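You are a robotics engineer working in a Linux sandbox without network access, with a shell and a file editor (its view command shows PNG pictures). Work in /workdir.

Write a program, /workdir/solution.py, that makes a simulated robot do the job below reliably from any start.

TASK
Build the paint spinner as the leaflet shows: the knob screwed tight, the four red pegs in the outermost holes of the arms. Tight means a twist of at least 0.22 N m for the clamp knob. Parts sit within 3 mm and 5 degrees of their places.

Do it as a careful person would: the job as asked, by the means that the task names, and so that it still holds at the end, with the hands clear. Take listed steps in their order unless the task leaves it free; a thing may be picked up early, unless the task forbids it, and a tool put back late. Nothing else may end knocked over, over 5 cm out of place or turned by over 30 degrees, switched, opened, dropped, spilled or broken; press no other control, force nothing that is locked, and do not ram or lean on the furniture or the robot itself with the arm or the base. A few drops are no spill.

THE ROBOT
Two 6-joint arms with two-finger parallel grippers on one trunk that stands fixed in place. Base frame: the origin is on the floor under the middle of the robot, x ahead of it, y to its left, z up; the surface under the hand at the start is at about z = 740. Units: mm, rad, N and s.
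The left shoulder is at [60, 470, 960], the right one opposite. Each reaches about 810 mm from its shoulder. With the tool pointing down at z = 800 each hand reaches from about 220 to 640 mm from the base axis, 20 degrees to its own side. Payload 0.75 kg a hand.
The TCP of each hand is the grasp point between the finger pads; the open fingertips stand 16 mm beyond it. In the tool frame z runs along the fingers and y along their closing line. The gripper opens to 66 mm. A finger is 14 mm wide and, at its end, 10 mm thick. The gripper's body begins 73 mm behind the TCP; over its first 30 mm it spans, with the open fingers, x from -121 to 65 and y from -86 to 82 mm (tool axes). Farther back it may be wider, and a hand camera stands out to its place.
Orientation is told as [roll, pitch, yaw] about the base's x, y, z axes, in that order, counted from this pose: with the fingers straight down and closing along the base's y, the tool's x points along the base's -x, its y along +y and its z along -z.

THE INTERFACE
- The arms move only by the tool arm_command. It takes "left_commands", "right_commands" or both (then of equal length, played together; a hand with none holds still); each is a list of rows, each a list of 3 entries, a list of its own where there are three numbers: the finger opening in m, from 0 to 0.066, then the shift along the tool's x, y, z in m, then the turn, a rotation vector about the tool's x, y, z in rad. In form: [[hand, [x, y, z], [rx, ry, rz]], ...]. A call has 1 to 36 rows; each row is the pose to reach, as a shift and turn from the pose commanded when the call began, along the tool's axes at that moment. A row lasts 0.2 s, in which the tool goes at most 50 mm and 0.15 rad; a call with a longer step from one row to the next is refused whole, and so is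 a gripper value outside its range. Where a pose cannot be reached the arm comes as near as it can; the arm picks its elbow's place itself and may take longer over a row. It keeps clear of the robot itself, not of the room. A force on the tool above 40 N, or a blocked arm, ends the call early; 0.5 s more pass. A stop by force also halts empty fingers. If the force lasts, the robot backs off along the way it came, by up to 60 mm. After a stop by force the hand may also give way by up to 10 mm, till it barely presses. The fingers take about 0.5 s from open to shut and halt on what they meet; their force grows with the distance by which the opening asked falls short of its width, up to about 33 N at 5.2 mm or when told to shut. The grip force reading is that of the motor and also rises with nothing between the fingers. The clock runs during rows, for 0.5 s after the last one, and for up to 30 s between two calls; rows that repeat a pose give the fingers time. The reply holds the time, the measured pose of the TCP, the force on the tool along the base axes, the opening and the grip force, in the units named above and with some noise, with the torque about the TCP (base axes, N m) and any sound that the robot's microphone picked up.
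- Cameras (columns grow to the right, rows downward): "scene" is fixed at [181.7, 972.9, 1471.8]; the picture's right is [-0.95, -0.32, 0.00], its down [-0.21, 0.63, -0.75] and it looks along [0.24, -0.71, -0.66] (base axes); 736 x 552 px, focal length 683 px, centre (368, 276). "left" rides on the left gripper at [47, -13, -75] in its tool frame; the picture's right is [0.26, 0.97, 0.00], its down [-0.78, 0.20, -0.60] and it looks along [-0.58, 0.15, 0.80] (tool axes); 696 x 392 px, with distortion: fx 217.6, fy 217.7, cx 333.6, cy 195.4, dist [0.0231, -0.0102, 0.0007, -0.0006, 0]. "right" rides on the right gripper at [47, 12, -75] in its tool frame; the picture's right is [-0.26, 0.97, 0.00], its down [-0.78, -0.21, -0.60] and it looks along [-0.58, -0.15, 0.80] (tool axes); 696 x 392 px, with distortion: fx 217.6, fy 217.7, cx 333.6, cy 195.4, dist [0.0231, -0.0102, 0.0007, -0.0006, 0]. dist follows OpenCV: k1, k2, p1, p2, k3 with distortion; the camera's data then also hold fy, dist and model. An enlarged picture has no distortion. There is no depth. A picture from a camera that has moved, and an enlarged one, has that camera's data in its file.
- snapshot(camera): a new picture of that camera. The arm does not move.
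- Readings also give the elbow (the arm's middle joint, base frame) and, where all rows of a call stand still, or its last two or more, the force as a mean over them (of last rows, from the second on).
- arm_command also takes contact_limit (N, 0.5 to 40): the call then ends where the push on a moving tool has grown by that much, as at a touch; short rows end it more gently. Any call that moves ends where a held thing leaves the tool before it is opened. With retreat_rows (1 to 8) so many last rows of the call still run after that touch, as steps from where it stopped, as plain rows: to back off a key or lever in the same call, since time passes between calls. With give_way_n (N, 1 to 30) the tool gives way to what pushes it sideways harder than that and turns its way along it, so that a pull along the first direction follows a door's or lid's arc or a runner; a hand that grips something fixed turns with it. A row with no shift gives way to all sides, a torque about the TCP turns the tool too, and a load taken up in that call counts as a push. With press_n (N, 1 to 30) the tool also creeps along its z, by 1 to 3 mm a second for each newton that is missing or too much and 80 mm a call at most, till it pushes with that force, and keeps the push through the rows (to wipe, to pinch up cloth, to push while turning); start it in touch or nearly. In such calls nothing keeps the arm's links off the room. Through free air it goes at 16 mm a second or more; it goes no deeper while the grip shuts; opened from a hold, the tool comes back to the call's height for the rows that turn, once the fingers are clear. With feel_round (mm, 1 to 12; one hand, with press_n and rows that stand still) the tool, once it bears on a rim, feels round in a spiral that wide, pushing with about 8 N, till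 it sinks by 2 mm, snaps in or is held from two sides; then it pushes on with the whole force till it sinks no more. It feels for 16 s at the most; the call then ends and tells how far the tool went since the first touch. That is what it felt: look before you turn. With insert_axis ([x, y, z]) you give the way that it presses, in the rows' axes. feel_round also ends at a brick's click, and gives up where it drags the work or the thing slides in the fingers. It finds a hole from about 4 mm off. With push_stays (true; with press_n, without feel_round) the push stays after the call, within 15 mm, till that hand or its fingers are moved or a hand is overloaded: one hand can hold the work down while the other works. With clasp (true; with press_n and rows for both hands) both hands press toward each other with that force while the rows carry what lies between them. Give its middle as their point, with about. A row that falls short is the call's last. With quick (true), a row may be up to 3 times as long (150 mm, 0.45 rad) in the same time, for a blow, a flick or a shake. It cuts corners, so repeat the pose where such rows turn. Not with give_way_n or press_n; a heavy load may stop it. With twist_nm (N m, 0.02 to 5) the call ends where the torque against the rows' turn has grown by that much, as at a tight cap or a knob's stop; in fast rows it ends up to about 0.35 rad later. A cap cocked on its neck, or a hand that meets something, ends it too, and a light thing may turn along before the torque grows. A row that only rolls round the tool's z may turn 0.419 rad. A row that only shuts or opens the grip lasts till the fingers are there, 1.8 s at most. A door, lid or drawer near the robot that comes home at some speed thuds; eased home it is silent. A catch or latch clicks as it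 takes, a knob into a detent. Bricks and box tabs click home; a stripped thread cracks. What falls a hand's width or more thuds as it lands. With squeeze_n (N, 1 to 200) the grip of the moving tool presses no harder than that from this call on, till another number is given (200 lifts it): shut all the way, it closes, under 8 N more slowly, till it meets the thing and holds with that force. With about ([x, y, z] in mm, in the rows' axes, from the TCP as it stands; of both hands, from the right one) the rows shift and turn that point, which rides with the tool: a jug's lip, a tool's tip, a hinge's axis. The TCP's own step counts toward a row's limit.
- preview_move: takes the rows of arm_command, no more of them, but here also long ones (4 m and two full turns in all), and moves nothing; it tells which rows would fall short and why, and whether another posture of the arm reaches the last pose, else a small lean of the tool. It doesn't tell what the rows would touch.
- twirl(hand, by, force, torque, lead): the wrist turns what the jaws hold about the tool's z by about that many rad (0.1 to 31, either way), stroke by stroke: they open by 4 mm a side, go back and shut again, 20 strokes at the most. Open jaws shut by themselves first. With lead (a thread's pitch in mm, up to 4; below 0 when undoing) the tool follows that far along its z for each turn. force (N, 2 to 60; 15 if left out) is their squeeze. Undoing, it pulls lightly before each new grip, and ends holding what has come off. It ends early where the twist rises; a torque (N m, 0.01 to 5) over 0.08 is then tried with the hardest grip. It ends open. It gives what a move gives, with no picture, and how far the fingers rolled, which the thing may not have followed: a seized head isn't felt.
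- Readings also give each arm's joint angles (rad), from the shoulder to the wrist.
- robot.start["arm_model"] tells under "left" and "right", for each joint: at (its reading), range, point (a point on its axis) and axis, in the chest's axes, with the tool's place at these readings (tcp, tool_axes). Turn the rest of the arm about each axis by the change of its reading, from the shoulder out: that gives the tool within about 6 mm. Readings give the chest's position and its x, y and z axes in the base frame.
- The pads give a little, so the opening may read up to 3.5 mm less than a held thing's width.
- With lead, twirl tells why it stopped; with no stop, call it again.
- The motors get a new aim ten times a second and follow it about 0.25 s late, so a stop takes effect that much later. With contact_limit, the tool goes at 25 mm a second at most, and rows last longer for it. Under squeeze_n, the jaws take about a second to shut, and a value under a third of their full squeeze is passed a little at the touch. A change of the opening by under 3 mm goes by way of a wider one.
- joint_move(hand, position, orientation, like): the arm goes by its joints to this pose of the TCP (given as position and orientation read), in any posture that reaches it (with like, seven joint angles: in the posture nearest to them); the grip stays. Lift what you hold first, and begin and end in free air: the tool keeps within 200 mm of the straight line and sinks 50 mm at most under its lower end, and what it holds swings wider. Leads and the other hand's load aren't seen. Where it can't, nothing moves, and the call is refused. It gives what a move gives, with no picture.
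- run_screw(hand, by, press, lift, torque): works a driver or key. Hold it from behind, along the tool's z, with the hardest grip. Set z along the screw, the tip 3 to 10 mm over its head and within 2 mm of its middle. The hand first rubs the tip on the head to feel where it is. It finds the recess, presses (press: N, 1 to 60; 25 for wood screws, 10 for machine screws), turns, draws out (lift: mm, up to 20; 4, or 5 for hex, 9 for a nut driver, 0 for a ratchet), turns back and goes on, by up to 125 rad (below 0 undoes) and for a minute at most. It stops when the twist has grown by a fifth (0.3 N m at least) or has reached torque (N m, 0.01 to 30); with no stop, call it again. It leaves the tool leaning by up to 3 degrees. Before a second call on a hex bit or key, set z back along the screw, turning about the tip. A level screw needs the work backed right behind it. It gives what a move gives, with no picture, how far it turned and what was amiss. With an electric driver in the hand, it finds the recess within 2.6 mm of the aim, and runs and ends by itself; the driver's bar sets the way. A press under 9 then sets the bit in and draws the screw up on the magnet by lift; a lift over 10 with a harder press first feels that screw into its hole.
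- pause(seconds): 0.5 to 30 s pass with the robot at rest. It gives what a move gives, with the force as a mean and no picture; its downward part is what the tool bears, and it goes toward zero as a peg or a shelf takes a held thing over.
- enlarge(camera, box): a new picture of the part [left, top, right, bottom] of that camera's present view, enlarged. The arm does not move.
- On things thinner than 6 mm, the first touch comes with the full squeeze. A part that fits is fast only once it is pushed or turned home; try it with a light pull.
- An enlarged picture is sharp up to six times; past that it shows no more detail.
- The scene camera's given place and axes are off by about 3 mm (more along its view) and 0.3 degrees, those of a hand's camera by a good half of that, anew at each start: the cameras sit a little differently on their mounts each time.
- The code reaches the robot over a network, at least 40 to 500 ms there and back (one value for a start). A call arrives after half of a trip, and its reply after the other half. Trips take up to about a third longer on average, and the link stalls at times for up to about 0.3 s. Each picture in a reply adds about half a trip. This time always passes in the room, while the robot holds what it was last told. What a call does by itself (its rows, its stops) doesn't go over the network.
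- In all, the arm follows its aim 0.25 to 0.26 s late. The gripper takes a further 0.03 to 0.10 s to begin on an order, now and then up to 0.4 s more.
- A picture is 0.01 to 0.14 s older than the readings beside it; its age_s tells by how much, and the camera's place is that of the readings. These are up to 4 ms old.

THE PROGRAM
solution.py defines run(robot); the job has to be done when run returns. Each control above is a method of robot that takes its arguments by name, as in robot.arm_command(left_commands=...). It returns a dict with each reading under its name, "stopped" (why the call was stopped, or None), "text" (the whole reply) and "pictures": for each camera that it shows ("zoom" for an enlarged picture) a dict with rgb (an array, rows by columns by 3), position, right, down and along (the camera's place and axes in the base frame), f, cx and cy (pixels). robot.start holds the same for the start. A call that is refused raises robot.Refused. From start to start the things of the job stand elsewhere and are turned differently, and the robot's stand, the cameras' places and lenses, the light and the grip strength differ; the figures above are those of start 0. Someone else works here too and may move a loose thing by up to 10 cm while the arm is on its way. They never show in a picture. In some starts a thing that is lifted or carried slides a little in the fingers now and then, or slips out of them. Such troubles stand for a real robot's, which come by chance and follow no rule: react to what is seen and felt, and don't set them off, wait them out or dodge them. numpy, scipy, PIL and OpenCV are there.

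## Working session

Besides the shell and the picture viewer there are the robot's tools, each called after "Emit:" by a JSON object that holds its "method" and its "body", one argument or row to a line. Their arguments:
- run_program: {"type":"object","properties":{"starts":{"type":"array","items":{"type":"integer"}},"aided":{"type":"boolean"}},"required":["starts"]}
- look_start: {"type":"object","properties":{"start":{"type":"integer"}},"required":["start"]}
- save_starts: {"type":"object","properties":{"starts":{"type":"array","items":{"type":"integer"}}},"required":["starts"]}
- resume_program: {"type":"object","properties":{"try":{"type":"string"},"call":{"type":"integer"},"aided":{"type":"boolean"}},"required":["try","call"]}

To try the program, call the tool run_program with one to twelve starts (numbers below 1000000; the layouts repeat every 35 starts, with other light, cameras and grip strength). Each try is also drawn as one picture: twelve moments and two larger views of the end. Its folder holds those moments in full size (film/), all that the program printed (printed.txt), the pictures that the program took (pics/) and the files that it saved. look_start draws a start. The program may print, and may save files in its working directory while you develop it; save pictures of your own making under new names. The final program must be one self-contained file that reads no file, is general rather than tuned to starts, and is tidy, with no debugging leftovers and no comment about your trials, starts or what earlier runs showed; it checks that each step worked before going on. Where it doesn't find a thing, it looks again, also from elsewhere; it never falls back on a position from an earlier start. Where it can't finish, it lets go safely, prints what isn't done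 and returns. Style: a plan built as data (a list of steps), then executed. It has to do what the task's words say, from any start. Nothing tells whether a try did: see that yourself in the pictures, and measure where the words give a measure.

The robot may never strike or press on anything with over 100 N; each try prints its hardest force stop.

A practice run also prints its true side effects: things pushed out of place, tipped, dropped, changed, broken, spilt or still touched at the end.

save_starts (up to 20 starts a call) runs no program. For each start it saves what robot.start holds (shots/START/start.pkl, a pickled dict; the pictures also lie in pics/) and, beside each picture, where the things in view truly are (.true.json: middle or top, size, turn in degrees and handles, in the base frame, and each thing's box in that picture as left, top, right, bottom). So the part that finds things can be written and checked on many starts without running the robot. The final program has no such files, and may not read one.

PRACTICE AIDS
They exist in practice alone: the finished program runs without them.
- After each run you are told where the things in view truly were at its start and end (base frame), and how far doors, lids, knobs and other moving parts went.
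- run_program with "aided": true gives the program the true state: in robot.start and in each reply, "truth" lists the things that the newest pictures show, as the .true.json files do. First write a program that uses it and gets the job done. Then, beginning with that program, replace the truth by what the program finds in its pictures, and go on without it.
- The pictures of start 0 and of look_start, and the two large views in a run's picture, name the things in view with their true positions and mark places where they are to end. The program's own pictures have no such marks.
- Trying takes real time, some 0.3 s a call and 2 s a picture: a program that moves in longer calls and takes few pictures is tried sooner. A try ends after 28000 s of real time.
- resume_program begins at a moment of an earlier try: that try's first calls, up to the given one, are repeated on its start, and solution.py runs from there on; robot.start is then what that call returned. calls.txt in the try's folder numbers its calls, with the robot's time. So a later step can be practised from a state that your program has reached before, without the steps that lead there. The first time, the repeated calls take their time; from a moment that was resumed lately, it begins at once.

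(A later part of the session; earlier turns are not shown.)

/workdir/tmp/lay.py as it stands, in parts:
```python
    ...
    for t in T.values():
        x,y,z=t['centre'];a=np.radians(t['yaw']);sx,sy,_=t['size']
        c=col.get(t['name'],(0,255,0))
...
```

```bash
cd /workdir; sed -i "s/x,y,z=t\['centre'\];a=np.radians(t\['yaw'\]);sx,sy,_=t\['size'\]/x,y,z=t['centre'];a=np.radians(t.get('yaw',0));sx,sy,_=t.get('size',(5,5,5))/" tmp/lay.py; python3 tmp/lay.py | tail -15 | cut -c1-250
```

```text
11 13 [ 241.3  766.8 1398.7] 618 (552, 736, 3) [348.9, 62.0, 1019.3] [339.2, -244.2, 1084.5] [-0.1, -0.0, 959.9] [746.0] 217.6 333.6 [ 0. -0.  0. -0.  0.]
12 13 [ -79.3 -231.6 1560. ] 596 (552, 736, 3) [377.0, 400.5, 1044.7] [352.0, -33.9, 963.4] [-0.2, -0.2, 960.0] [746.0] 217.6 333.6 [ 0. -0.  0. -0.  0.]
13 14 [-197.6 -591.7 1424.7] 706 (552, 736, 3) [337.6, 105.2, 1021.6] [453.6, -304.4, 996.3] [0.2, -0.0, 959.9] [746.0] 217.6 333.6 [ 0. -0.  0. -0.  0.]
14 13 [ 228.7 -611.  1620.4] 665 (552, 736, 3) [348.6, 58.3, 963.2] [389.4, -211.3, 1001.9] [0.1, -0.1, 960.0] [746.0] 217.6 333.6 [ 0. -0.  0. -0.  0.]
15 15 [-686.  1256.7 1809.2] 758 (552, 736, 3) [405.3, 102.7, 963.8] [445.0, -330.8, 1002.0] [0.1, -0.1, 960.0] [746.0] 217.6 333.6 [ 0. -0.  0. -0.  0.]
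{'name': 'teal t-shirt', 'centre': [350.0, -695.0, 762.0], 'corners': [[240.0, -713.0, 755.0], [354.0, -790.0, 757.0], [456.0, -664.0, 750.0], [294.0, -579.0, 745.0]], 'top_z': 805.0, 'box': [-47, -41, 143, 144]}
16 13 [  86.   828.6 1716.8] 593 (552, 736, 3) [332.3, 253.9, 1079.5] [277.8, -82.8, 1075.9] [-0.1, 0.0, 960.1] [746.0] 217.6 333.6 [ 0. -0.  0. -0.  0.]
17 14 [ 194.  -297.7 1754.5] 610 (552, 736, 3) [443.9, 334.8, 1038.5] [344.9, -79.6, 1018.1] [-0.1, -0.0, 960.0] [746.0] 217.6 333.6 [ 0. -0.  0. -0.  0.]
18 14 [ 180.4  322.7 1840. ] 665 (552, 736, 3) [398.7, 391.5, 1074.4] [352.5, -27.1, 963.2] [-0.1, -0.1, 959.9] [746.0] 217.6 333.6 [ 0. -0.  0. -0.  0.]
19 13 [ 144.6 -770.5 1452.9] 720 (552, 736, 3) [283.9, 59.7, 1043.0] [300.4, -187.8, 1085.3] [-0.1, -0.1, 960.0] [746.0] 217.6 333.6 [ 0. -0.  0. -0.  0.]
20 13 [ 177.3 -653.  1508.1] 712 (552, 736, 3) [282.6, 65.9, 1044.6] [311.9, -168.1, 1070.4] [-0.0, 0.0, 959.9] [746.0] 217.6 333.6 [ 0. -0.  0. -0.  0.]
21 14 [  67.5  921.8 1383.9] 629 (552, 736, 3) [365.9, 202.3, 1010.2] [275.5, -91.3, 1073.4] [-0.1, -0.0, 959.9] [746.0] 217.6 333.6 [ 0. -0.  0. -0.  0.]
22 13 [ -42.6 -287.8 1683.7] 594 (552, 736, 3) [261.8, 125.9, 1086.8] [337.3, -107.5, 1032.6] [-0.2, -0.0, 960.0] [746.0] 217.6 333.6 [ 0. -0.  0. -0.  0.]
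23 12 [  -5.2  987.7 1980.1] 681 (552, 736, 3) [338.9, 705.1, 1055.9] [316.6, -158.3, 1030.0] [-0.2, 0.1, 959.9] [746.0] 217.6 333.6 [ 0. -0.  0. -0.  0.]
dict_keys(['position', 'right', 'down', 'along', 'f', 'cx', 'cy', 'fy', 'dist', 'model', 'age_s', 'rgb'])
```

View /workdir/tmp/lay.png

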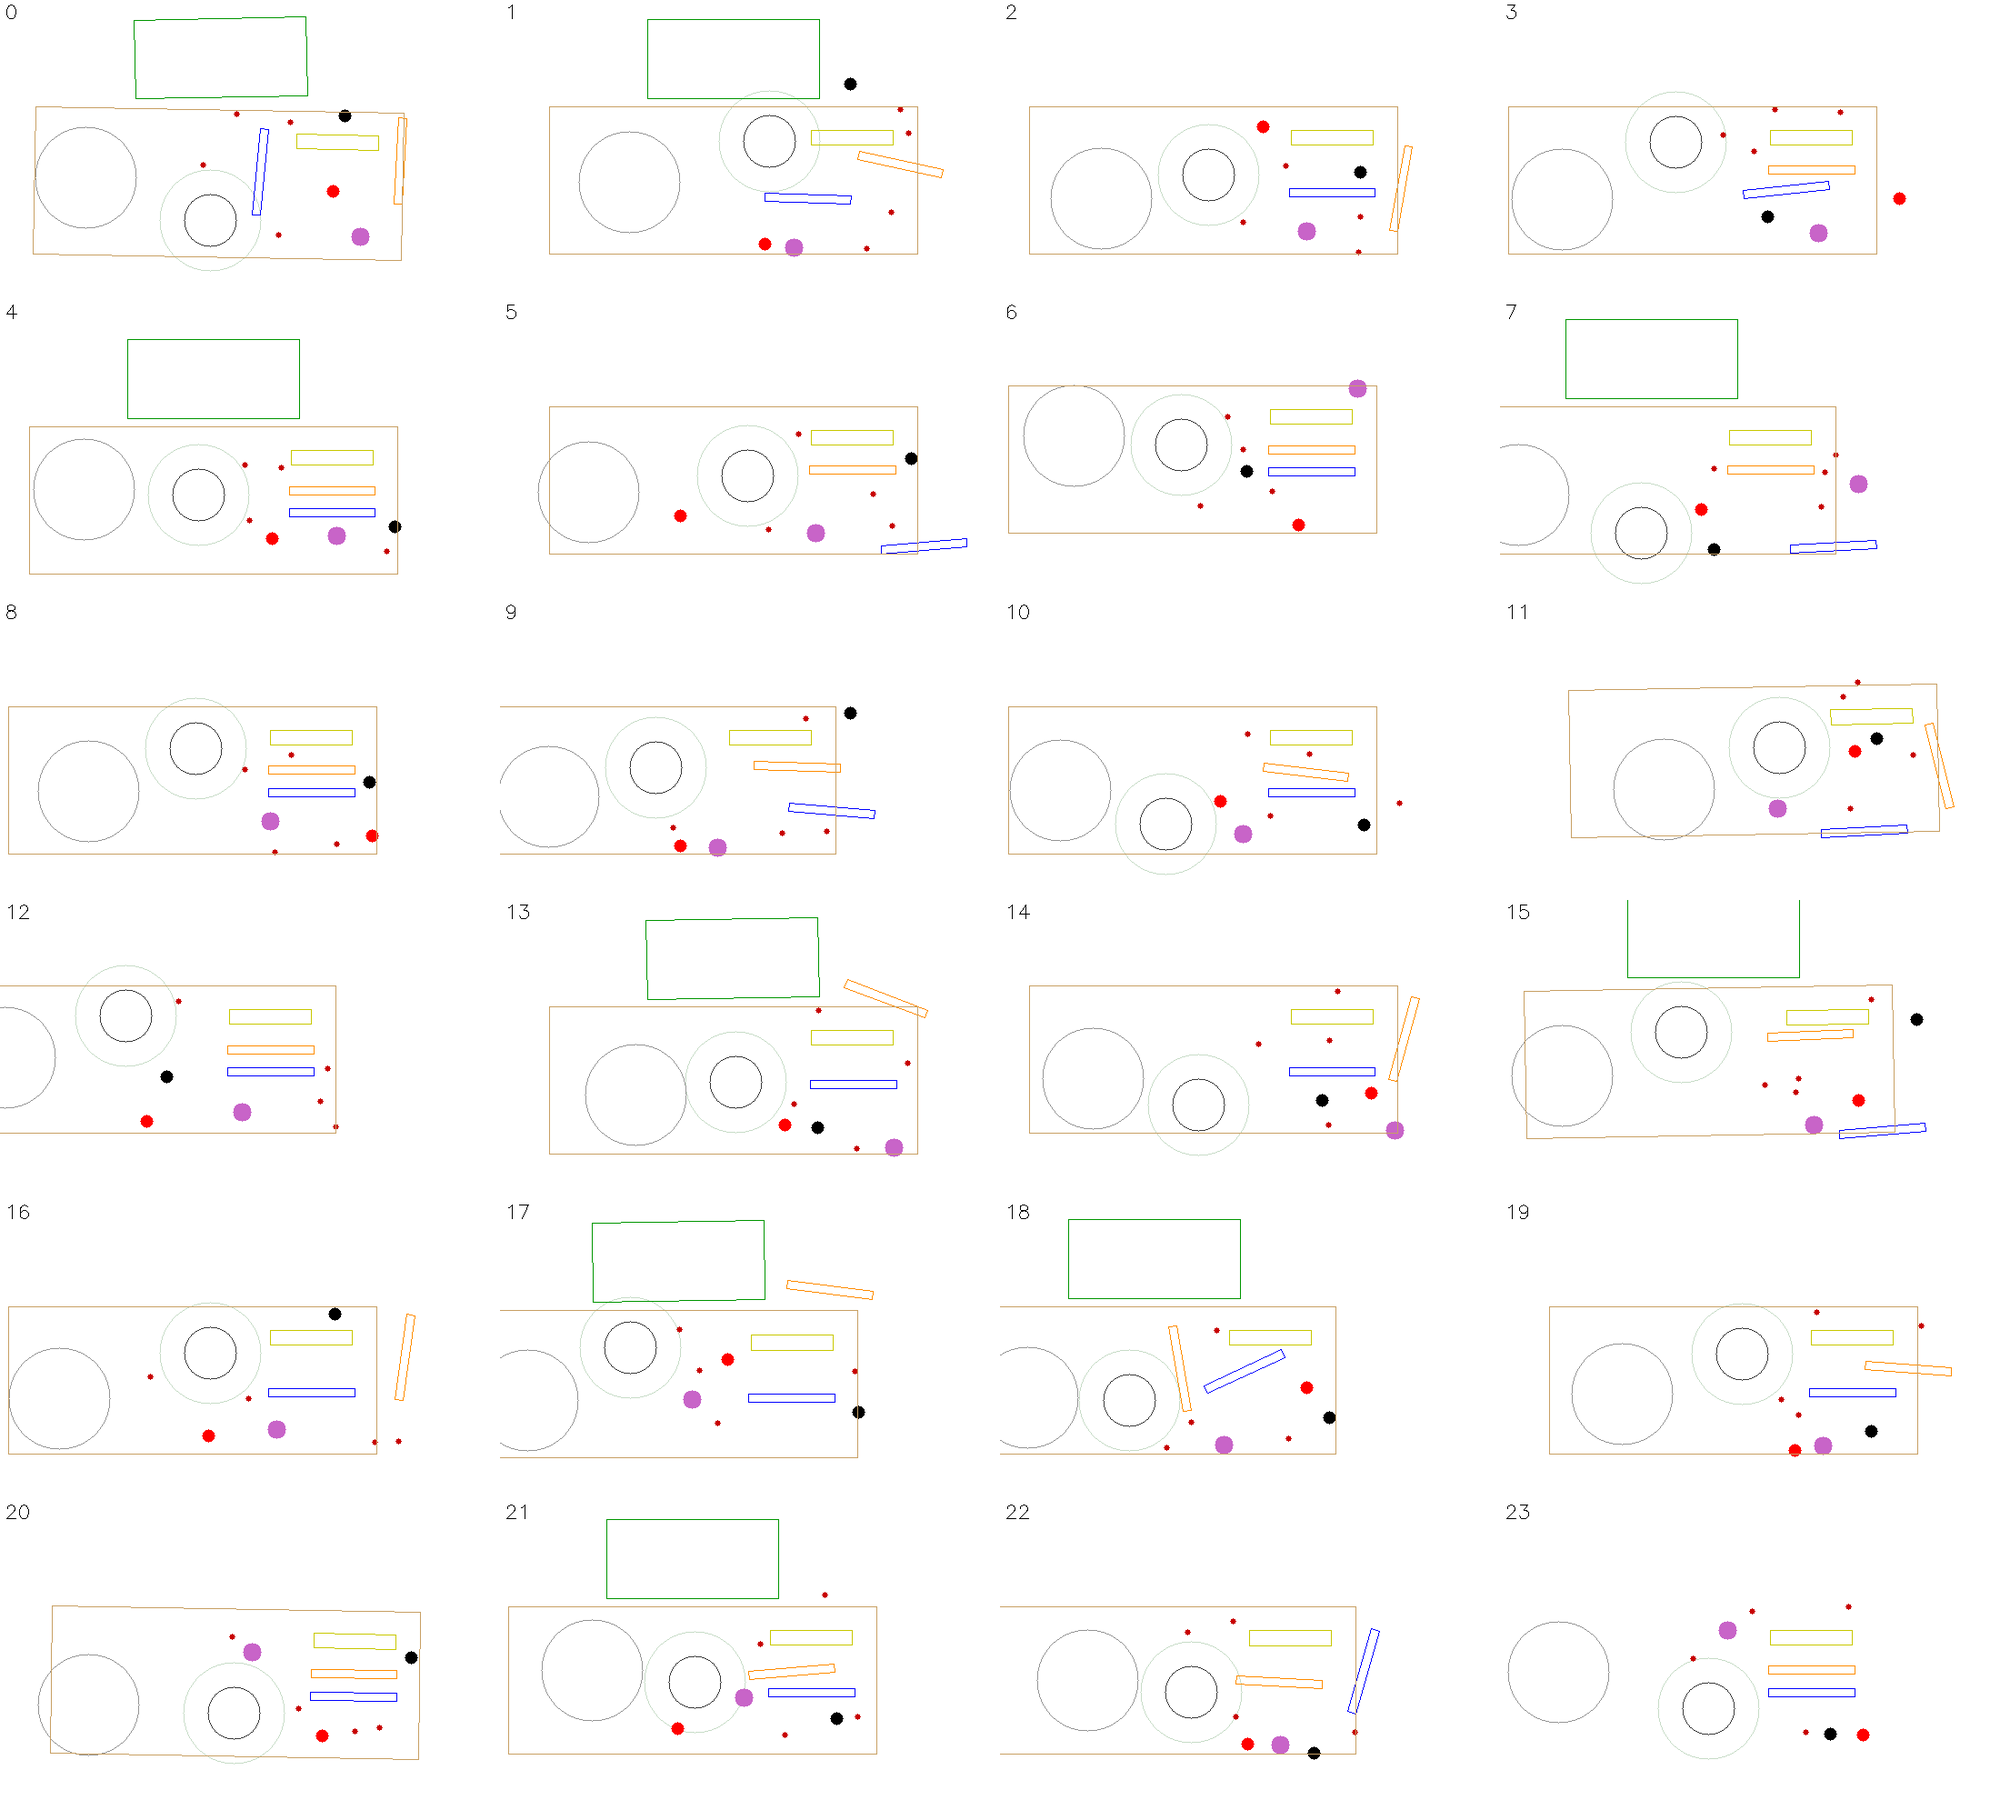

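```bash
cd /workdir; cat > tmp/err0.py <<'E'
import json,pickle,numpy as np,cv2
from scipy.optimize import least_squares
from scipy.spatial.transform import Rotation as Ro
np.set_printoptions(precision=1,suppress=True,linewidth=200)
for s in range(24):
    T={}
    for c in ('scene','left','right'):
        for t in json.load(open(f'shots/{s}/pics/000_{c}.true.json'))['things']:
            T[(t['name'],tuple(t['centre']))]=t
    o=[]
    for t in T.values():
        n=t['name'].split()
        n=n[0] if n[-1]=='arm' else n[-1]
        if n in('board','leaflet','holder','t-shirt'):continue
        x,y,z=t['centre']
        dl=np.hypot(x-60,y-470);dr=np.hypot(x-60,y+470)
        if n in('foot','bowl'): o.append(f"{n}({x:.0f},{y:.0f}) L{dl:.0f} R{dr:.0f}")
        else: o.append(f"{n[:3]} {'L' if dl<dr else 'R'}{min(dl,dr):.0f}"+(f"[z{t['foot_top_z'][0]:.0f} t{t['tilt']}]" if t['foot_top_z'][0]!=746 or t['tilt'] else ''))
    print(s,' '.join(o))
E
python3 tmp/err0.py; python3 -c "
import cv2,scipy,numpy;print(cv2.__version__,scipy.__version__,numpy.__version__)"; pip list 2>/dev/null | head -30; free -g
```

```text
0 foot(351,153) L430 R688 bowl(455,456) L395 R1007 bea R484 hub R357 blu L600 ora R463 peg L521 peg R680 peg R522 peg L670 kno R619
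1 foot(544,8) L669 R680 bowl(443,351) L401 R906 bea L508 hub R473 blu R516 ora R455 peg R326 peg R358 peg R583 peg R522 kno R683[z740 t0]
2 foot(461,156) L509 R743 bowl(404,420) L348 R954 bea L685 hub R467 blu R484 ora R400[z740 t9] peg R394 peg L490 peg R609 peg R335 kno R482
3 foot(541,237) L534 R855 bowl(402,515) L345 R1043 bea R379[z740 t0] hub R442 blu R569 ora R558 peg L625 peg R729 peg R632 peg L608 kno L547
4 foot(413,181) L456 R741 bowl(426,462) L366 R1001 bea L528 hub R403 blu R448 ora R487 peg L585 peg L505 peg R613 peg R287 kno R324
5 foot(458,62) L570 R664 bowl(418,450) L359 R987 bea L389 hub R447 blu R247[z740 t3] ora R496 peg R419 peg R646 peg L531 peg R329 kno R460
6 foot(534,224) L534 R840 bowl(557,485) L497 R1077 bea R494 hub R666 blu R554 ora R596 peg L591 peg L439 peg L611 peg L652 kno L578
7 foot(319,322) L298 R833 bowl(413,621) L384 R1147 bea L434 hub R458[z740 t0] blu R393 ora L622 peg R478 peg L529 peg R532 peg R549 kno L393
8 foot(525,187) L544 R805 bowl(421,451) L361 R989 bea R339 hub L546 blu R518 ora R558 peg R511 peg L578 peg R618 peg R390 kno R449
9 foot(480,286) L459 R865 bowl(408,548) L357 R1076 bea L334 hub L403 blu R452 ora R588 peg R517 peg L355 peg R665 peg R429 kno R619[z740 t0]
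10 foot(342,261) L351 R784 bowl(423,518) L366 R1053 bea L479 hub L473 blu R518 ora R564 peg R591 peg R368[z740 t0] peg L648 peg L554 kno R371
11 foot(528,-17) L675 R651 bowl(425,266) L418 R822 bea R531 hub R558 blu R360 ora R428[z740 t9] peg R680[z740 t0] peg R662 peg R426 peg R467 kno R534
12 foot(605,360) L556 R993 bowl(503,654) L480 R1208 bea L331 hub L503 blu L619 ora L656 peg R488 peg R419 peg L629 peg R534 kno L449
13 foot(443,90) L540 R678 bowl(413,334) L378 R878 bea R522 hub R283 blu R465 ora R618[z740 t5] peg R453 peg R344 peg R532 peg R663 kno R451
14 foot(387,181) L436 R729 bowl(453,439) L394 R990 bea R424 hub R316[z738 t14] blu R522 ora R511[z740 t7] peg R588 peg L645 peg R434 peg R680 kno R487
15 foot(565,223) L562 R857 bowl(458,514) L400 R1061 bea R427 hub R462 blu R333 ora R625 peg L587 peg R565 peg R629 peg R547 kno R550[z740 t0]
16 foot(514,153) L554 R771 bowl(403,522) L347 R1050 bea L403 hub R532 blu R518 ora R467[z740 t0] peg L432 peg R323 peg L536 peg R288[z740 t0] kno R635
17 foot(527,347) L483 R941 bowl(400,598) L363 R1121 bea L567 hub L437 blu R546 ora R693[z740 t0] peg L504 peg L439 peg L567 peg R490 kno R405[z739 t19]
18 foot(400,351) L360 R889 bowl(406,599) L369 R1124 bea R535 hub L421 blu L573 ora L483 peg L308 peg L394 peg L610 peg R496 kno R445
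19 foot(512,75) L600 R708 bowl(415,368) L369 R910 bea R468 hub R414 blu R451 ora R439 peg R563 peg R532[z740 t0] peg R662 peg R507 kno R350
20 foot(367,94) L485 R642 bowl(388,449) L329 R976 bea R431 hub L621 blu R442 ora R486 peg R516 peg R343 peg L618 peg R375 kno R462
21 foot(443,190) L474 R763 bowl(473,441) L414 R1000 bea L359 hub L529 blu R518 ora R588 peg R688[z740 t0] peg R399 peg L648 peg R509 kno R429
22 foot(418,199) L449 R759 bowl(448,453) L388 R1001 bea L469 hub R507 blu R479[z740 t6] ora R595 peg L484 peg L569 peg R375 peg L650 kno R426
23 foot(380,156) L448 R703 bowl(467,524) L411 R1074 bea R356 hub L625 blu R518 ora R558 peg R634 peg L697 peg L520 peg R468 kno R417
4.12.0 1.16.1 2.3.5
               total        used        free      shared  buff/cache   available
Mem:               3           0           3           0           0           3
Swap:              0           0           0
```

```bash
cd /workdir
cat > solution.py <<'E'
import pickle, numpy as np
from scipy.spatial.transform import Rotation as Ro
R0=np.diag([-1.,1,-1])
def Rof(o): return Ro.from_euler('xyz',o).as_matrix()@R0
LOG=[]
def run(robot):
    cmd={h:[np.array(robot.start[h+'_position']),Rof(robot.start[h+'_orientation'])] for h in('left','right')}
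    def go(h,p,o,op=0.066,hold=2):
        p=np.array(p,float);R=Rof(o);p0,Rc=cmd[h]
        d=Rc.T@(p-p0)/1000;rv=Ro.from_matrix(Rc.T@R).as_rotvec()
        n=int(max(1,np.ceil(np.linalg.norm(d)/0.04),np.ceil(np.linalg.norm(rv)/0.12)))
        rows=[[op,list(d*min(1,k/n)),list(rv*min(1,k/n))] for k in range(1,n+1+hold)]
        r=robot.arm_command(**{h+'_commands':rows})
        cmd[h]=[p,R]
        e=np.array(r[h+'_position'])-p; er=np.degrees(Ro.from_matrix(Rof(r[h+'_orientation'])@R.T).as_rotvec())
        print(h,p,o,'err',e.round(1),er.round(2),'F',r[h+'_contact_force'],r['stopped'],list(r['pictures']),r['time_s'])
        return r
    def snap(h,r):
        s=robot.snapshot(camera=h)
        LOG.append((h,{k:v for k,v in r.items() if k!='pictures'},s))
    r=go('left',[380,250,960],[0,0,0]); print(r['text']); print(r.keys())
    s=robot.snapshot(camera='left'); print(s['text'],s.keys())
    print(robot.preview_move(left_commands=[[0.066,[0,0,0.1],[0,0,0]],[0.066,[-0.4,0,0.1],[0,0,0]]]))
    go('right',[330,-330,1000],[0,0,0])
    for p,o in [([380,250,960],[0,0,0]),([380,150,960],[0,0,0]),([380,50,960],[0,0,0]),([380,150,960],[0,0,0]),([380,250,960],[0,0,0]),([380,250,900],[0,0,0]),([380,250,900],[0,0,-.7]),([380,250,900],[0,0,-1.4]),([380,250,900],[0,0,-.7]),([380,250,900],[0,0,0]),([380,250,900],[0,0,.7]),([480,200,900],[0,0,0]),([480,200,900],[0,-0.3,0]),([480,200,900],[0,0.3,0]),([300,200,900],[0,0,0]),([300,200,900],[0.3,0,0]),([300,200,900],[-0.3,0,0]),([350,150,900],[0,0,0])]:
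        r=go('left',p,o); snap('left',r)
    for dx in (1,2,3,4,6,8,6,4,3,2,1,0,-2,-4):
        go('left',[350+dx,150,900],[0,0,0])
    for dx in (1,2,3,4,6,8,6,4,3,2,1,0,-2,-4):
        go('left',[350,150+dx,900],[0,0,0])
    for dx in (1,2,3,4,6,8,6,4,3,2,1,0,-2,-4):
        go('left',[350,150,900+dx],[0,0,0])
    pickle.dump(LOG,open('log.pkl','wb'))
E
```

```text
(no output)
```

Emit:
{"method": "run_program", "body": {
  "starts": [0]
}}

```text
start 0: the program ran to its end; ended at 94 s after 82 calls; force stops 0; side effects: none; picture: runs/004_start0/film.png
truly, at the start (base frame, mm): spinner foot middle [351.0, 153.0, 777.0], turned 6.0 degrees; splash bowl middle [455.0, 456.0, 788.0], turned 16.0 degrees; ball bearing middle [421.0, -148.0, 751.0], turned -161.0 degrees; spinner hub middle [310.0, -215.0, 772.0], turned 97.0 degrees; blue spinner arm middle [468.0, 30.0, 752.0], turned 175.0 degrees; orange spinner arm middle [495.0, -312.0, 752.0], turned -3.0 degrees; carrier peg middle [485.0, 169.0, 766.0], turned 154.0 degrees; carrier peg middle [590.0, -44.0, 766.0], turned -94.0 degrees; carrier peg middle [314.0, -14.0, 766.0], turned 11.0 degrees; carrier peg middle [610.0, 87.0, 766.0], turned -25.0 degrees; clamp knob middle [605.0, -177.0, 755.0], turned 69.0 degrees; spinner board middle [441.0, 133.0, 743.0], turned -91.0 degrees; peg holder middle [541.0, -159.0, 753.0], turned -91.0 degrees; spinner leaflet middle [747.0, 127.0, 873.0], turned -89.0 degrees
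truly, at the end (base frame, mm): spinner foot middle [351.0, 153.0, 777.0], turned 6.0 degrees; splash bowl middle [455.0, 456.0, 788.0], turned 16.0 degrees; ball bearing middle [421.0, -148.0, 751.0], turned -161.0 degrees; spinner hub middle [310.0, -215.0, 772.0], turned 97.0 degrees; blue spinner arm middle [468.0, 30.0, 752.0], turned 175.0 degrees; orange spinner arm middle [495.0, -312.0, 752.0], turned -3.0 degrees; carrier peg middle [485.0, 169.0, 766.0], turned 154.0 degrees; carrier peg middle [590.0, -44.0, 766.0], turned -94.0 degrees; carrier peg middle [314.0, -14.0, 766.0], turned 11.0 degrees; carrier peg middle [610.0, 87.0, 766.0], turned -25.0 degrees; clamp knob middle [605.0, -177.0, 755.0], turned 69.0 degrees; spinner board middle [441.0, 133.0, 743.0], turned -91.0 degrees; peg holder middle [541.0, -159.0, 753.0], turned -91.0 degrees; spinner leaflet middle [747.0, 127.0, 873.0], turned -89.0 degrees; teal t-shirt middle [300.0, -695.0, 762.0]
 [] 64.0
left [350. 156. 900.] [0, 0, 0] err [-1.  -1.2 -4.5] [0.69 0.4  0.4 ] F [3.1, -3.8, -0.2] None [] 65.3
left [350. 158. 900.] [0, 0, 0] err [-2.  -0.7 -7.6] [0.91 0.63 0.4 ] F [4.4, -5.4, -0.2] None [] 66.5
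left [350. 156. 900.] [0, 0, 0] err [-2.   1.3 -7.4] [0.91 0.63 0.4 ] F [1.0, -1.2, -1.5] None [] 67.7
left [350. 154. 900.] [0, 0, 0] err [-1.1  1.8 -5.5] [0.63 0.4  0.28] F [-1.9, 1.6, -2.1] None [] 69.0
left [350. 153. 900.] [0, 0, 0] err [-0.4  1.3 -4. ] [0.51 0.23 0.34] F [-0.5, 1.8, -1.7] None [] 70.2
left [350. 152. 900.] [0, 0, 0] err [-0.5  1.9 -3.7] [0.51 0.23 0.34] F [-1.6, 1.3, -2.5] None [] 71.4
left [350. 151. 900.] [0, 0, 0] err [-0.6  2.5 -3.5] [0.4  0.23 0.34] F [-1.8, 2.9, -1.8] None [] 72.7
left [350. 150. 900.] [0, 0, 0] err [-1.1  1.6 -2.2] [0.29 0.12 0.29] F [-2.4, 2.6, -1.6] None [] 73.9
left [350. 148. 900.] [0, 0, 0] err [-0.3  1.9 -0.6] [ 0.06 -0.11  0.29] F [-3.1, 3.5, -0.7] None [] 75.1
left [350. 146. 900.] [0, 0, 0] err [-0.6  1.8  1.2] [ 0.   -0.23  0.17] F [-3.8, 4.6, -1.0] None [] 76.3
left [350. 150. 901.] [0, 0, 0] err [-0.3 -2.   0.2] [ 0.   -0.23  0.29] F [-0.2, -0.8, -0.8] None [] 77.6
left [350. 150. 902.] [0, 0, 0] err [ 0.  -1.2 -0.6] [ 0.06 -0.23  0.29] F [0.1, 0.1, -0.8] None [] 78.8
left [350. 150. 903.] [0, 0, 0] err [-0.4 -0.7 -1.5] [ 0.17 -0.11  0.29] F [-1.4, 0.2, -0.6] None [] 80.0
left [350. 150. 904.] [0, 0, 0] err [-0.4 -0.5 -2.7] [0.29 0.   0.29] F [-0.6, 0.4, 0.4] None [] 81.3
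left [350. 150. 906.] [0, 0, 0] err [-1.2  0.1 -4.5] [0.52 0.23 0.29] F [-0.2, 0.0, -1.0] None [] 82.5
left [350. 150. 908.] [0, 0, 0] err [-1.7  1.  -6. ] [0.69 0.4  0.28] F [-1.6, 1.7, -2.4] None [] 83.7
left [350. 150. 906.] [0, 0, 0] err [-1.3  1.  -3.7] [0.69 0.29 0.34] F [0.6, 0.3, -0.8] None [] 85.0
left [350. 150. 904.] [0, 0, 0] err [-0.6  0.4 -1.9] [0.52 0.12 0.29] F [0.3, -0.2, -0.1] None [] 86.2
left [350. 150. 903.] [0, 0, 0] err [-0.3  0.1 -0.8] [0.29 0.12 0.29] F [1.2, -0.9, 0.9] None [] 87.4
left [350. 150. 902.] [0, 0, 0] err [ 0.1 -0.3  0.3] [0.17 0.   0.29] F [1.1, -1.0, 0.9] None [] 88.6
left [350. 150. 901.] [0, 0, 0] err [ 0.4 -0.6  1. ] [ 0.11 -0.06  0.29] F [1.2, -2.1, 0.3] None [] 89.9
left [350. 150. 900.] [0, 0, 0] err [ 0.3 -0.5  1.8] [ 0.17 -0.06  0.29] F [1.8, -1.1, 1.2] None [] 91.1
left [350. 150. 898.] [0, 0, 0] err [ 0.7 -0.9  3.1] [ 0.   -0.29  0.29] F [1.8, -2.5, 1.4] None [] 92.3
left [350. 150. 896.] [0, 0, 0] err [ 0.6 -0.7  4. ] [-0.11 -0.29  0.29] F [1.8, -1.7, 1.5] None [] 93.6
```

```bash
cd /workdir; head -62 runs/004_start0/printed.txt | cut -c1-700; ls runs/004_start0 . ; head -5 runs/004_start0/calls.txt | cut -c1-300; python3 -c "
from PIL import Image
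import glob
fs=sorted(glob.glob('runs/004_start0/pics/*left.png'))[2:]
W=Image.new('RGB',(696*3,392*4))
for i,f in enumerate([fs[k] for k in (0,1,2,5,6,7,10,11,12,13,14,17)]): W.paste(Image.open(f),((i%3)*696,(i//3)*392))
W.save('tmp/a.png')"
```

```text
left [380. 250. 960.] [0, 0, 0] err [-0.9 -0.6 -6.4] [0.51 0.69 0.11] F [6.6, -4.3, 0.1] None [] 1.6
time_s: 1.6
left_position: [379.1, 249.4, 953.6]
left_orientation: [0.009, 0.012, 0.002]
left_contact_force: [6.6, -4.3, 0.1]
left_mean force: [5.13, -3.47, 0.11]
left_moment: [0.14, 0.11, 0.01]
left_opening: 66.0
left_grasp_force: 0.0
left_joint angles: [0.606, 0.157, 0.0, 1.73, 0.0, 1.271, 0.606]
left_elbow: [149.5, 411.1, 1250.3]
right_position: [398.2, -125.4, 964.3]
right_orientation: [-0.012, 0.01, 0.002]
right_contact_force: [-2.7, -3.1, -1.7]
right_mean force: [-2.99, -3.49, -1.43]
right_moment: [0.11, -0.13, 0.03]
right_opening: 66.0
right_grasp_force: 0.1
right_joint angles: [0.796, 0.468, 0.0, 1.225, 0.0, 1.466, 0.792]
right_elbow: [193.3, -337.9, 1202.7]
left joints allow a turn about the tool's z of: [3.665, -2.443]
chest position: [0.1, -0.1, 960.0]
chest axes: [[1.0, 0.0, 0.0], [0.0, 1.0, 0.0], [0.0, 0.0, 1.0]]
dict_keys(['stopped', 'text', 'time_s', 'left_position', 'left_orientation', 'left_contact_force', 'left_mean force', 'left_moment', 'left_opening', 'left_grasp_force', 'left_joint angles', 'left_elbow', 'right_position', 'right_orientation', 'right_contact_force', 'right_mean force', 'right_moment', 'right_opening', 'right_grasp_force', 'right_joint angles', 'right_elbow', "left joints allow a turn about the tool's z of", 'chest position', 'chest axes', 'pictures'])
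taken dict_keys(['stopped', 'text', 'taken', 'pictures'])
{'stopped': None, 'text': 'left hand would fall short: row 2 (row 2: the arm is stretched; short by 165.0 mm and 0.0 rad; no clear posture reaches the last pose from here)', 'left hand would fall short': 'row 2 (row 2: the arm is stretched; short by 165.0 mm and 0.0 rad; no clear posture reaches the last pose from here)', 'pictures': {}}
right [ 330. -330. 1000.] [0, 0, 0] err [ 0.3  0.3 -1. ] [ 0.17  0.29 -0.  ] F [5.0, 2.8, 0.3] None [] 4.2
left [380. 250. 960.] [0, 0, 0] err [-1.2 -0.2 -6.3] [0.51 0.69 0.23] F [4.1, -2.0, 1.0] None [] 5.4
left [380. 150. 960.] [0, 0, 0] err [0.5 3.  1.8] [-0.29 -0.29  0.06] F [-4.1, 5.7, -1.7] None [] 7.2
left [380.  50. 960.] [0, 0, 0] err [-0.7  0.6  2.3] [-0.17 -0.29  0.06] F [-5.3, 7.9, -2.5] None [] 9.1
left [380. 150. 960.] [0, 0, 0] err [-0.2 -1.5 -7.5] [1.03 0.8  0.16] F [5.5, -6.8, 0.3] None [] 10.9
left [380. 250. 960.] [0, 0, 0] err [-1.  -0.2 -5. ] [0.51 0.69 0.11] F [4.6, -3.9, 0.1] None [] 12.8
left [380. 250. 900.] [0, 0, 0] err [ 0.7 -0.5  5. ] [-0.52 -0.69  0.05] F [0.3, -1.2, 2.9] None [] 14.4
left [380. 250. 900.] [0, 0, -0.7] err [ 0.6 -0.5  4.3] [-0.72 -0.59 -0.  ] F [-2.2, 1.9, 0.9] None [] 16.8
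left [380. 250. 900.] [0, 0, -1.4] err [ 0.5 -0.3  3.5] [-0.44 -0.48  0.23] F [0.8, -0.2, 0.4] None [] 19.3
left [380. 250. 900.] [0, 0, -0.7] err [ 0.4 -0.1  3.4] [-0.32 -0.56 -0.17] F [-3.2, 3.0, -1.1] None [] 21.7
left [380. 250. 900.] [0, 0, 0] err [ 0.5 -0.7  3.2] [-0.4  -0.63 -0.23] F [-0.6, 0.0, 0.3] None [] 24.1
left [380. 250. 900.] [0, 0, 0.7] err [ 0.3 -0.5  3.2] [-0.28 -0.46  0.06] F [-2.0, 1.2, 0.0] None [] 26.5
left [480. 200. 900.] [0, 0, 0] err [-1.6 -1.5  2.9] [-0.23 -0.29  0.11] F [-6.0, 3.7, -2.0] None [] 28.9
left [480. 200. 900.] [0, -0.3, 0] err [ -0.6   0.8 -11.1] [0.6  1.26 0.12] F [5.9, -4.2, -0.4] None [] 30.8
left [480. 200. 900.] [0, 0.3, 0] err [-0.5  0.1  2.8] [-0.27 -0.52 -0.09] F [-9.0, 5.1, -1.2] None [] 33.2
left [300. 200. 900.] [0, 0, 0] err [ 2.3  1.2 -4.4] [0.52 0.29 0.11] F [5.2, -5.2, 0.3] None [] 35.5
left [300. 200. 900.] [0.3, 0, 0] err [0.6 1.5 2.4] [-0.57 -0.63 -0.18] F [-3.0, 4.3, -0.7] None [] 37.3
left [300. 200. 900.] [-0.3, 0, 0] err [ 0.6 -0.6 -3.9] [ 0.34  0.29 -0.12] F [4.2, -3.4, -0.7] None [] 39.8
left [350. 150. 900.] [0, 0, 0] err [-0.3  1.6  3. ] [-0.17 -0.4   0.29] F [-4.6, 5.2, -1.3] None [] 41.6
left [351. 150. 900.] [0, 0, 0] err [-0.8  1.2  3.7] [-0.17 -0.4   0.29] F [-4.2, 4.8, -1.4] None [] 43.0
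left [352. 150. 900.] [0, 0, 0] err [-1.4  0.6  3.8] [-0.17 -0.4   0.29] F [-5.0, 4.1, -1.7] None [] 44.3
left [353. 150. 900.] [0, 0, 0] err [-1.3  0.   3.3] [-0.23 -0.29  0.29] F [-4.0, 4.2, -1.0] None [] 45.5
left [354. 150. 900.] [0, 0, 0] err [-1.8  0.2  3.3] [-0.23 -0.29  0.4 ] F [-4.0, 4.3, -0.4] None [] 46.8
left [356. 150. 900.] [0, 0, 0] err [-1.2 -0.2  3. ] [-0.23 -0.29  0.4 ] F [-3.7, 4.4, -1.5] None [] 48.0
left [358. 150. 900.] [0, 0, 0] err [-2.1  0.2  3.5] [-0.23 -0.29  0.4 ] F [-3.9, 4.0, -1.2] None [] 49.2
left [356. 150. 900.] [0, 0, 0] err [0.  0.1 3.6] [-0.17 -0.4   0.4 ] F [-1.5, 1.3, 0.6] None [] 50.5
left [354. 150. 900.] [0, 0, 0] err [1.9 0.  3.5] [-0.17 -0.4   0.29] F [0.3, 1.0, 0.3] None [] 51.7
left [353. 150. 900.] [0, 0, 0] err [ 1.4 -0.5  2.8] [-0.11 -0.29  0.29] F [2.1, -1.6, 0.5] None [] 52.9
left [352. 150. 900.] [0, 0, 0] err [1.1 0.1 1.7] [ 0.11 -0.11  0.29] F [0.8, -2.2, 0.6] None [] 54.2
left [351. 150. 900.] [0, 0, 0] err [1.9 0.1 1.5] [ 0.11 -0.11  0.29] F [2.1, -0.8, 1.0] None [] 55.4
left [350. 150. 900.] [0, 0, 0] err [ 2.1 -0.1  1. ] [ 0.11 -0.11  0.29] F [2.0, -2.0, 1.1] None [] 56.6
left [348. 150. 900.] [0, 0, 0] err [ 1.4  0.4 -1. ] [0.4  0.12 0.29] F [2.3, -2.3, 0.6] None [] 57.9
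left [346. 150. 900.] [0, 0, 0] err [ 0.6  0.1 -2.8] [0.57 0.29 0.23] F [2.7, -3.1, -0.4] None [] 59.1
left [350. 151. 900.] [0, 0, 0] err [-2.4 -0.1 -2.9] [0.51 0.29 0.29] F [0.3, -0.2, -0.4] None [] 60.3
left [350. 152. 900.] [0, 0, 0] err [-0.7  0.3 -2.6] [0.51 0.29 0.29] F [1.2, -2.1, -0.8] None [] 61.6
left [350. 153. 900.] [0, 0, 0] err [-0.7 -0.6 -2.6] [0.51 0.29 0.4 ] F [2.9, -3.5, -0.9] None [] 62.8
.:
pics
runs
shots
solution.py
start0
tmp

runs/004_start0:
calls.txt
film
film.png
log.pkl
pics
printed.txt
solution.py
1 1.6 s arm_command
2 1.7 s snapshot
3 1.9 s preview_move
4 4.2 s arm_command
5 5.4 s arm_command
```

View /workdir/tmp/a.png

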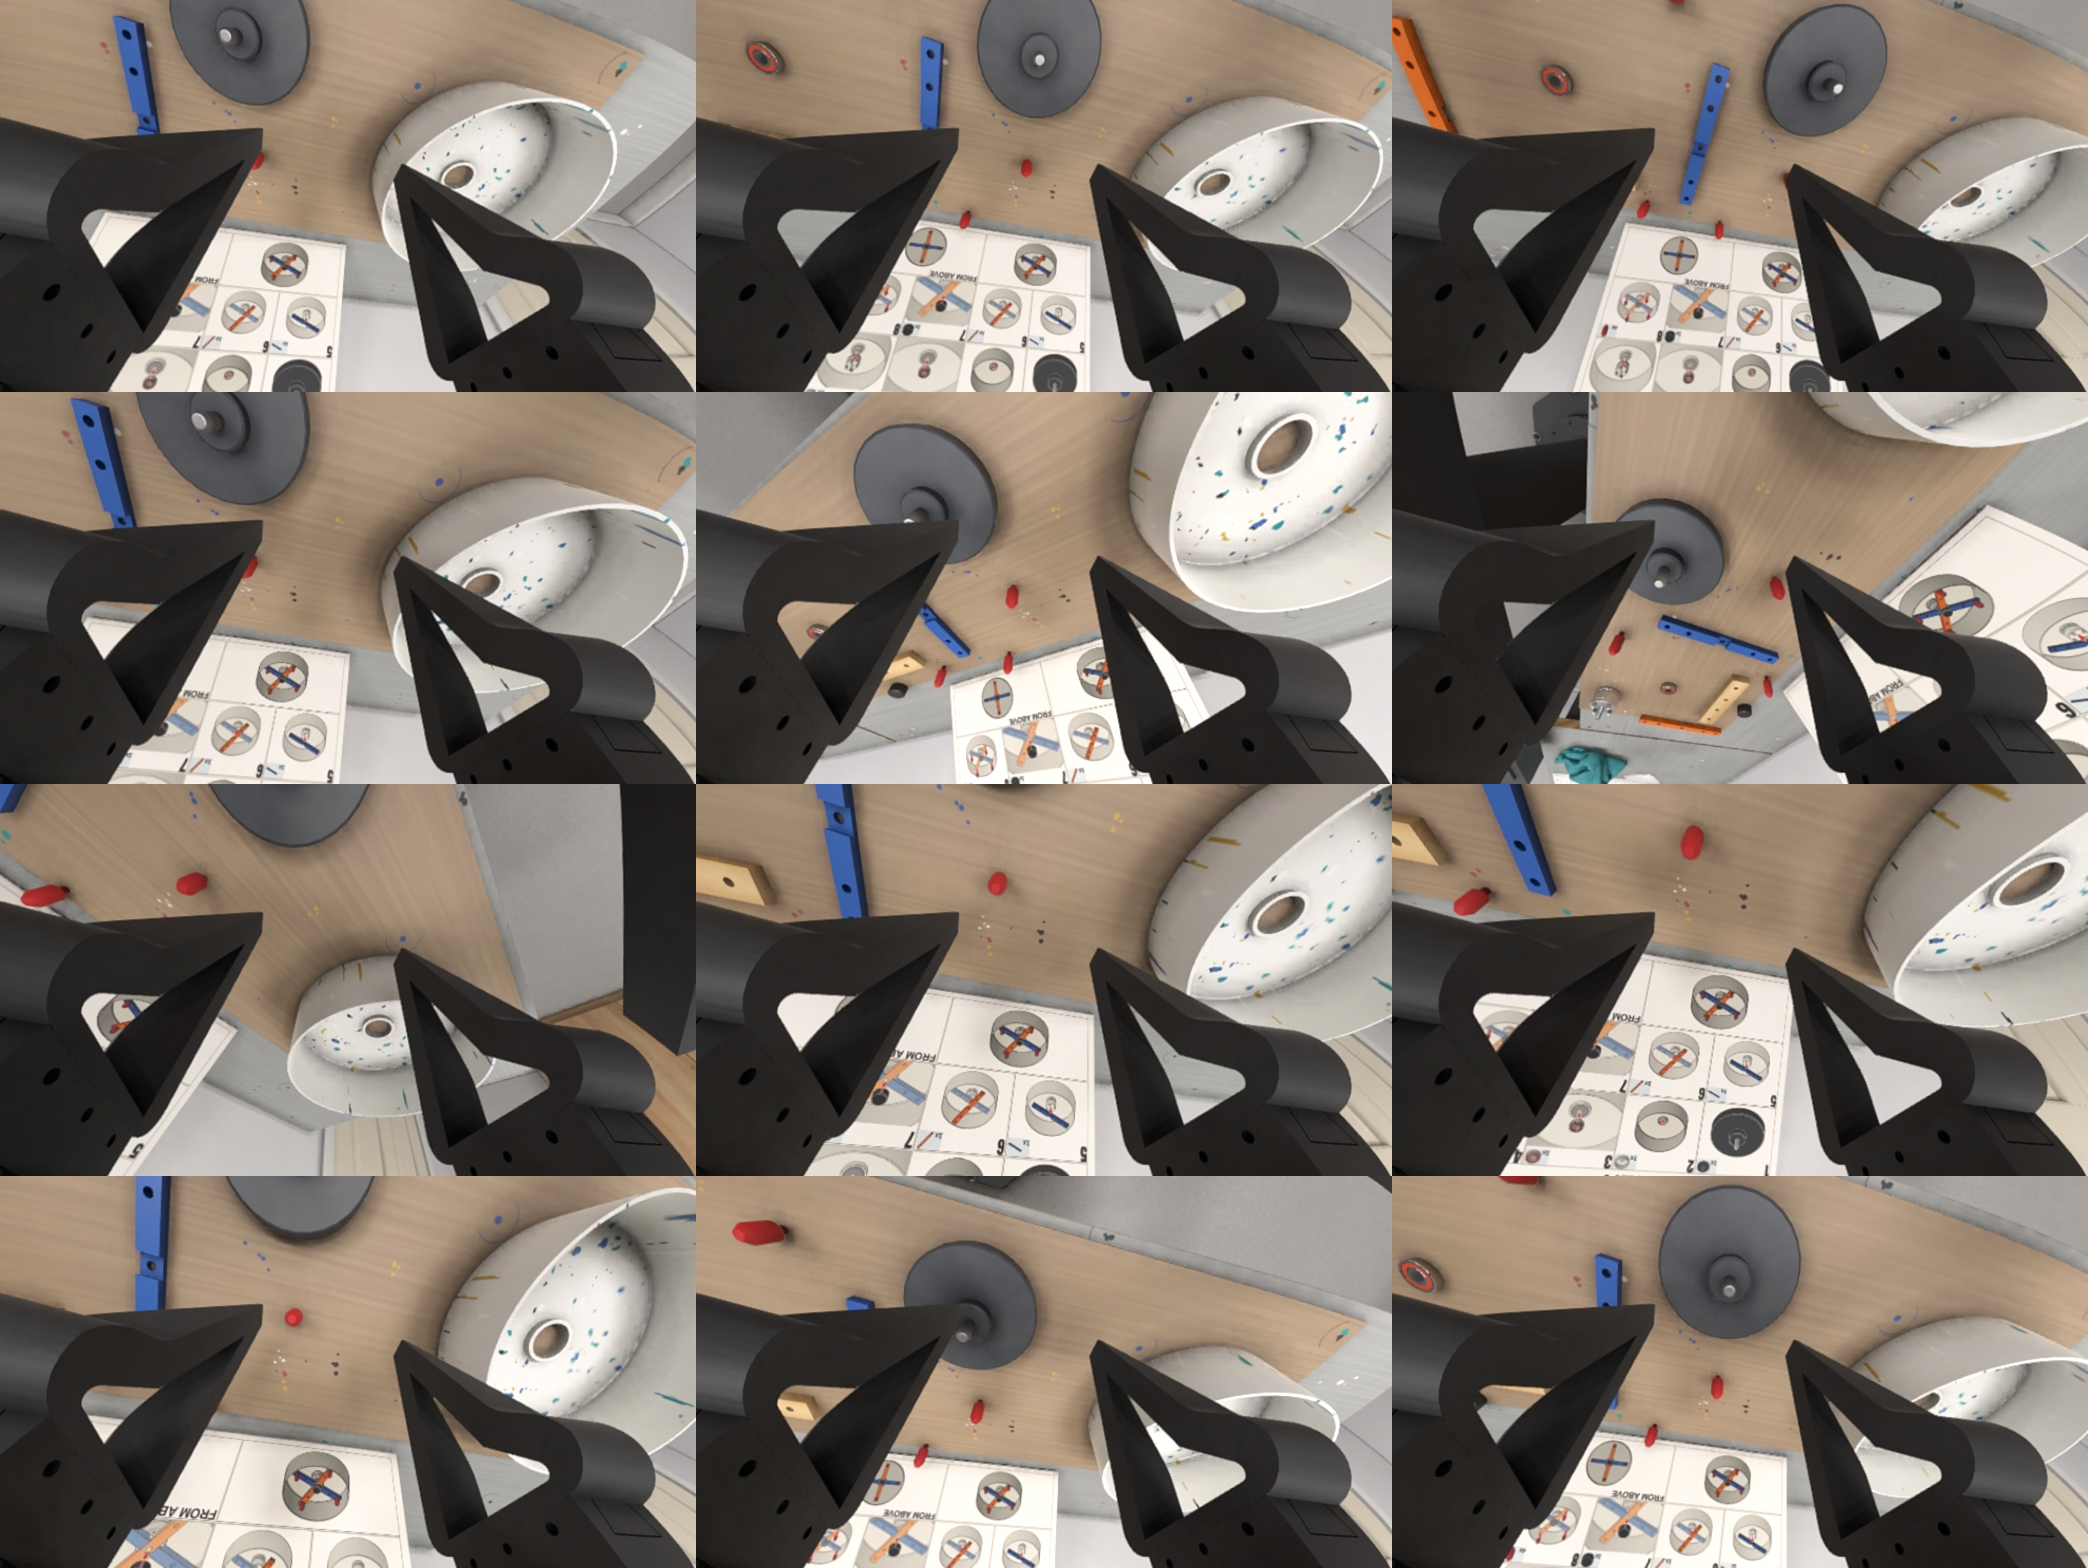

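```bash
cd /workdir; cat > tmp/err1.py <<'E'
import json,pickle,numpy as np,cv2
from scipy.optimize import least_squares
from scipy.spatial.transform import Rotation as Ro
np.set_printoptions(precision=1,suppress=True,linewidth=200)
def proj(P,p,R,c):
    X=(P-p)@R; x=X[:,0]/X[:,2];y=X[:,1]/X[:,2]
    k1,k2,p1,p2,k3=c.get('dist',[0]*5);r2=x*x+y*y;g=1+k1*r2+k2*r2*r2
    return np.c_[c['f']*(x*g+2*p1*x*y+p2*(r2+2*x*x))+c['cx'],c.get('fy',c['f'])*(y*g+p1*(r2+2*y*y)+2*p2*x*y)+c['cy']]
a=np.linspace(0,2*np.pi,48,endpoint=False)
def ring(r,z): return np.c_[r*np.cos(a),r*np.sin(a),z+0*a]
def pts(t):
    n=t['name'];c=np.array(t['centre']);b=np.r_[c[:2],t['foot_top_z'][0]]
    if t.get('tilt',1): return None
    if n=='carrier peg': return b+np.vstack([ring(4,0),ring(8,10),ring(8,31),ring(4,40)])
    if n=='ball bearing': return b+np.vstack([ring(16,0),ring(16,10)])
    if n=='clamp knob': return b+np.vstack([ring(17,0),ring(17,17)])
    if n=='spinner foot': return b+np.vstack([ring(65,0),ring(65,20),ring(5,62)])
    if n=='spinner hub': return b+np.vstack([ring(24,0),ring(24,28),ring(3,53)])
    if n=='splash bowl': return b+np.vstack([ring(120,0),ring(125,84)])
    if n.endswith('arm') or n=='peg holder':
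        s=np.array(t['size'])/2;Rz=Ro.from_euler('z',t['yaw'],degrees=True).as_matrix()
        return c+np.array([[i,j,k] for i in(-1,1) for j in(-1,1) for k in(-1,1)])*s@Rz.T
for s in range(24):
  st=pickle.load(open(f'shots/{s}/start.pkl','rb'))
  for h in('left','right'):
    c=st['pictures'][h];p=np.array(c['position']);R=np.array([c['right'],c['down'],c['along']]).T
    O=[(pts(t),t['box']) for t in json.load(open(f'shots/{s}/pics/000_{h}.true.json'))['things'] if 'size' in t and pts(t) is not None and t['box'][0]>0 and t['box'][2]<696 and t['box'][1]>0 and t['box'][3]<392]
    if len(O)<4: continue
    tcp=np.array(st[h+'_position'])
    def res(x):
        D=Ro.from_rotvec(x[3:]).as_matrix()
        o=[]
        for P,b in O:
            u=proj(P,tcp+D@(p-tcp)+x[:3],D@R,c);o+=list(np.r_[u.min(0),u.max(0)]-b)
        return o
    r=least_squares(res,np.zeros(6),loss='soft_l1',x_scale=[1,1,1,.003,.003,.003])
    q=st[h+'_joint angles'];ax=np.array(st['arm_model'][h]['axis'][1]);rad=np.cross(ax,[0,0,1]);B=np.array([rad,ax,[0,0,1]])
    print(s,h,len(O),'dp(rad,tan,z)',B@r.x[:3],'dr',B@np.degrees(r.x[3:]),'rms %.2f'%np.sqrt(np.mean(r.fun**2)),np.array(q)[[0,1,3,5]].round(1))
E
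python3 tmp/err1.py
```

```text
Traceback (most recent call last):
  File "/workdir/tmp/err1.py", line 27, in <module>
    O=[(pts(t),t['box']) for t in json.load(open(f'shots/{s}/pics/000_{h}.true.json'))['things'] if 'size' in t and pts(t) is not None and t['box'][0]>0 and t['box'][2]<696 and t['box'][1]>0 and t['box'][3]<392]
                                                                                                                                           ~^^^^^^^
KeyError: 'box'
```

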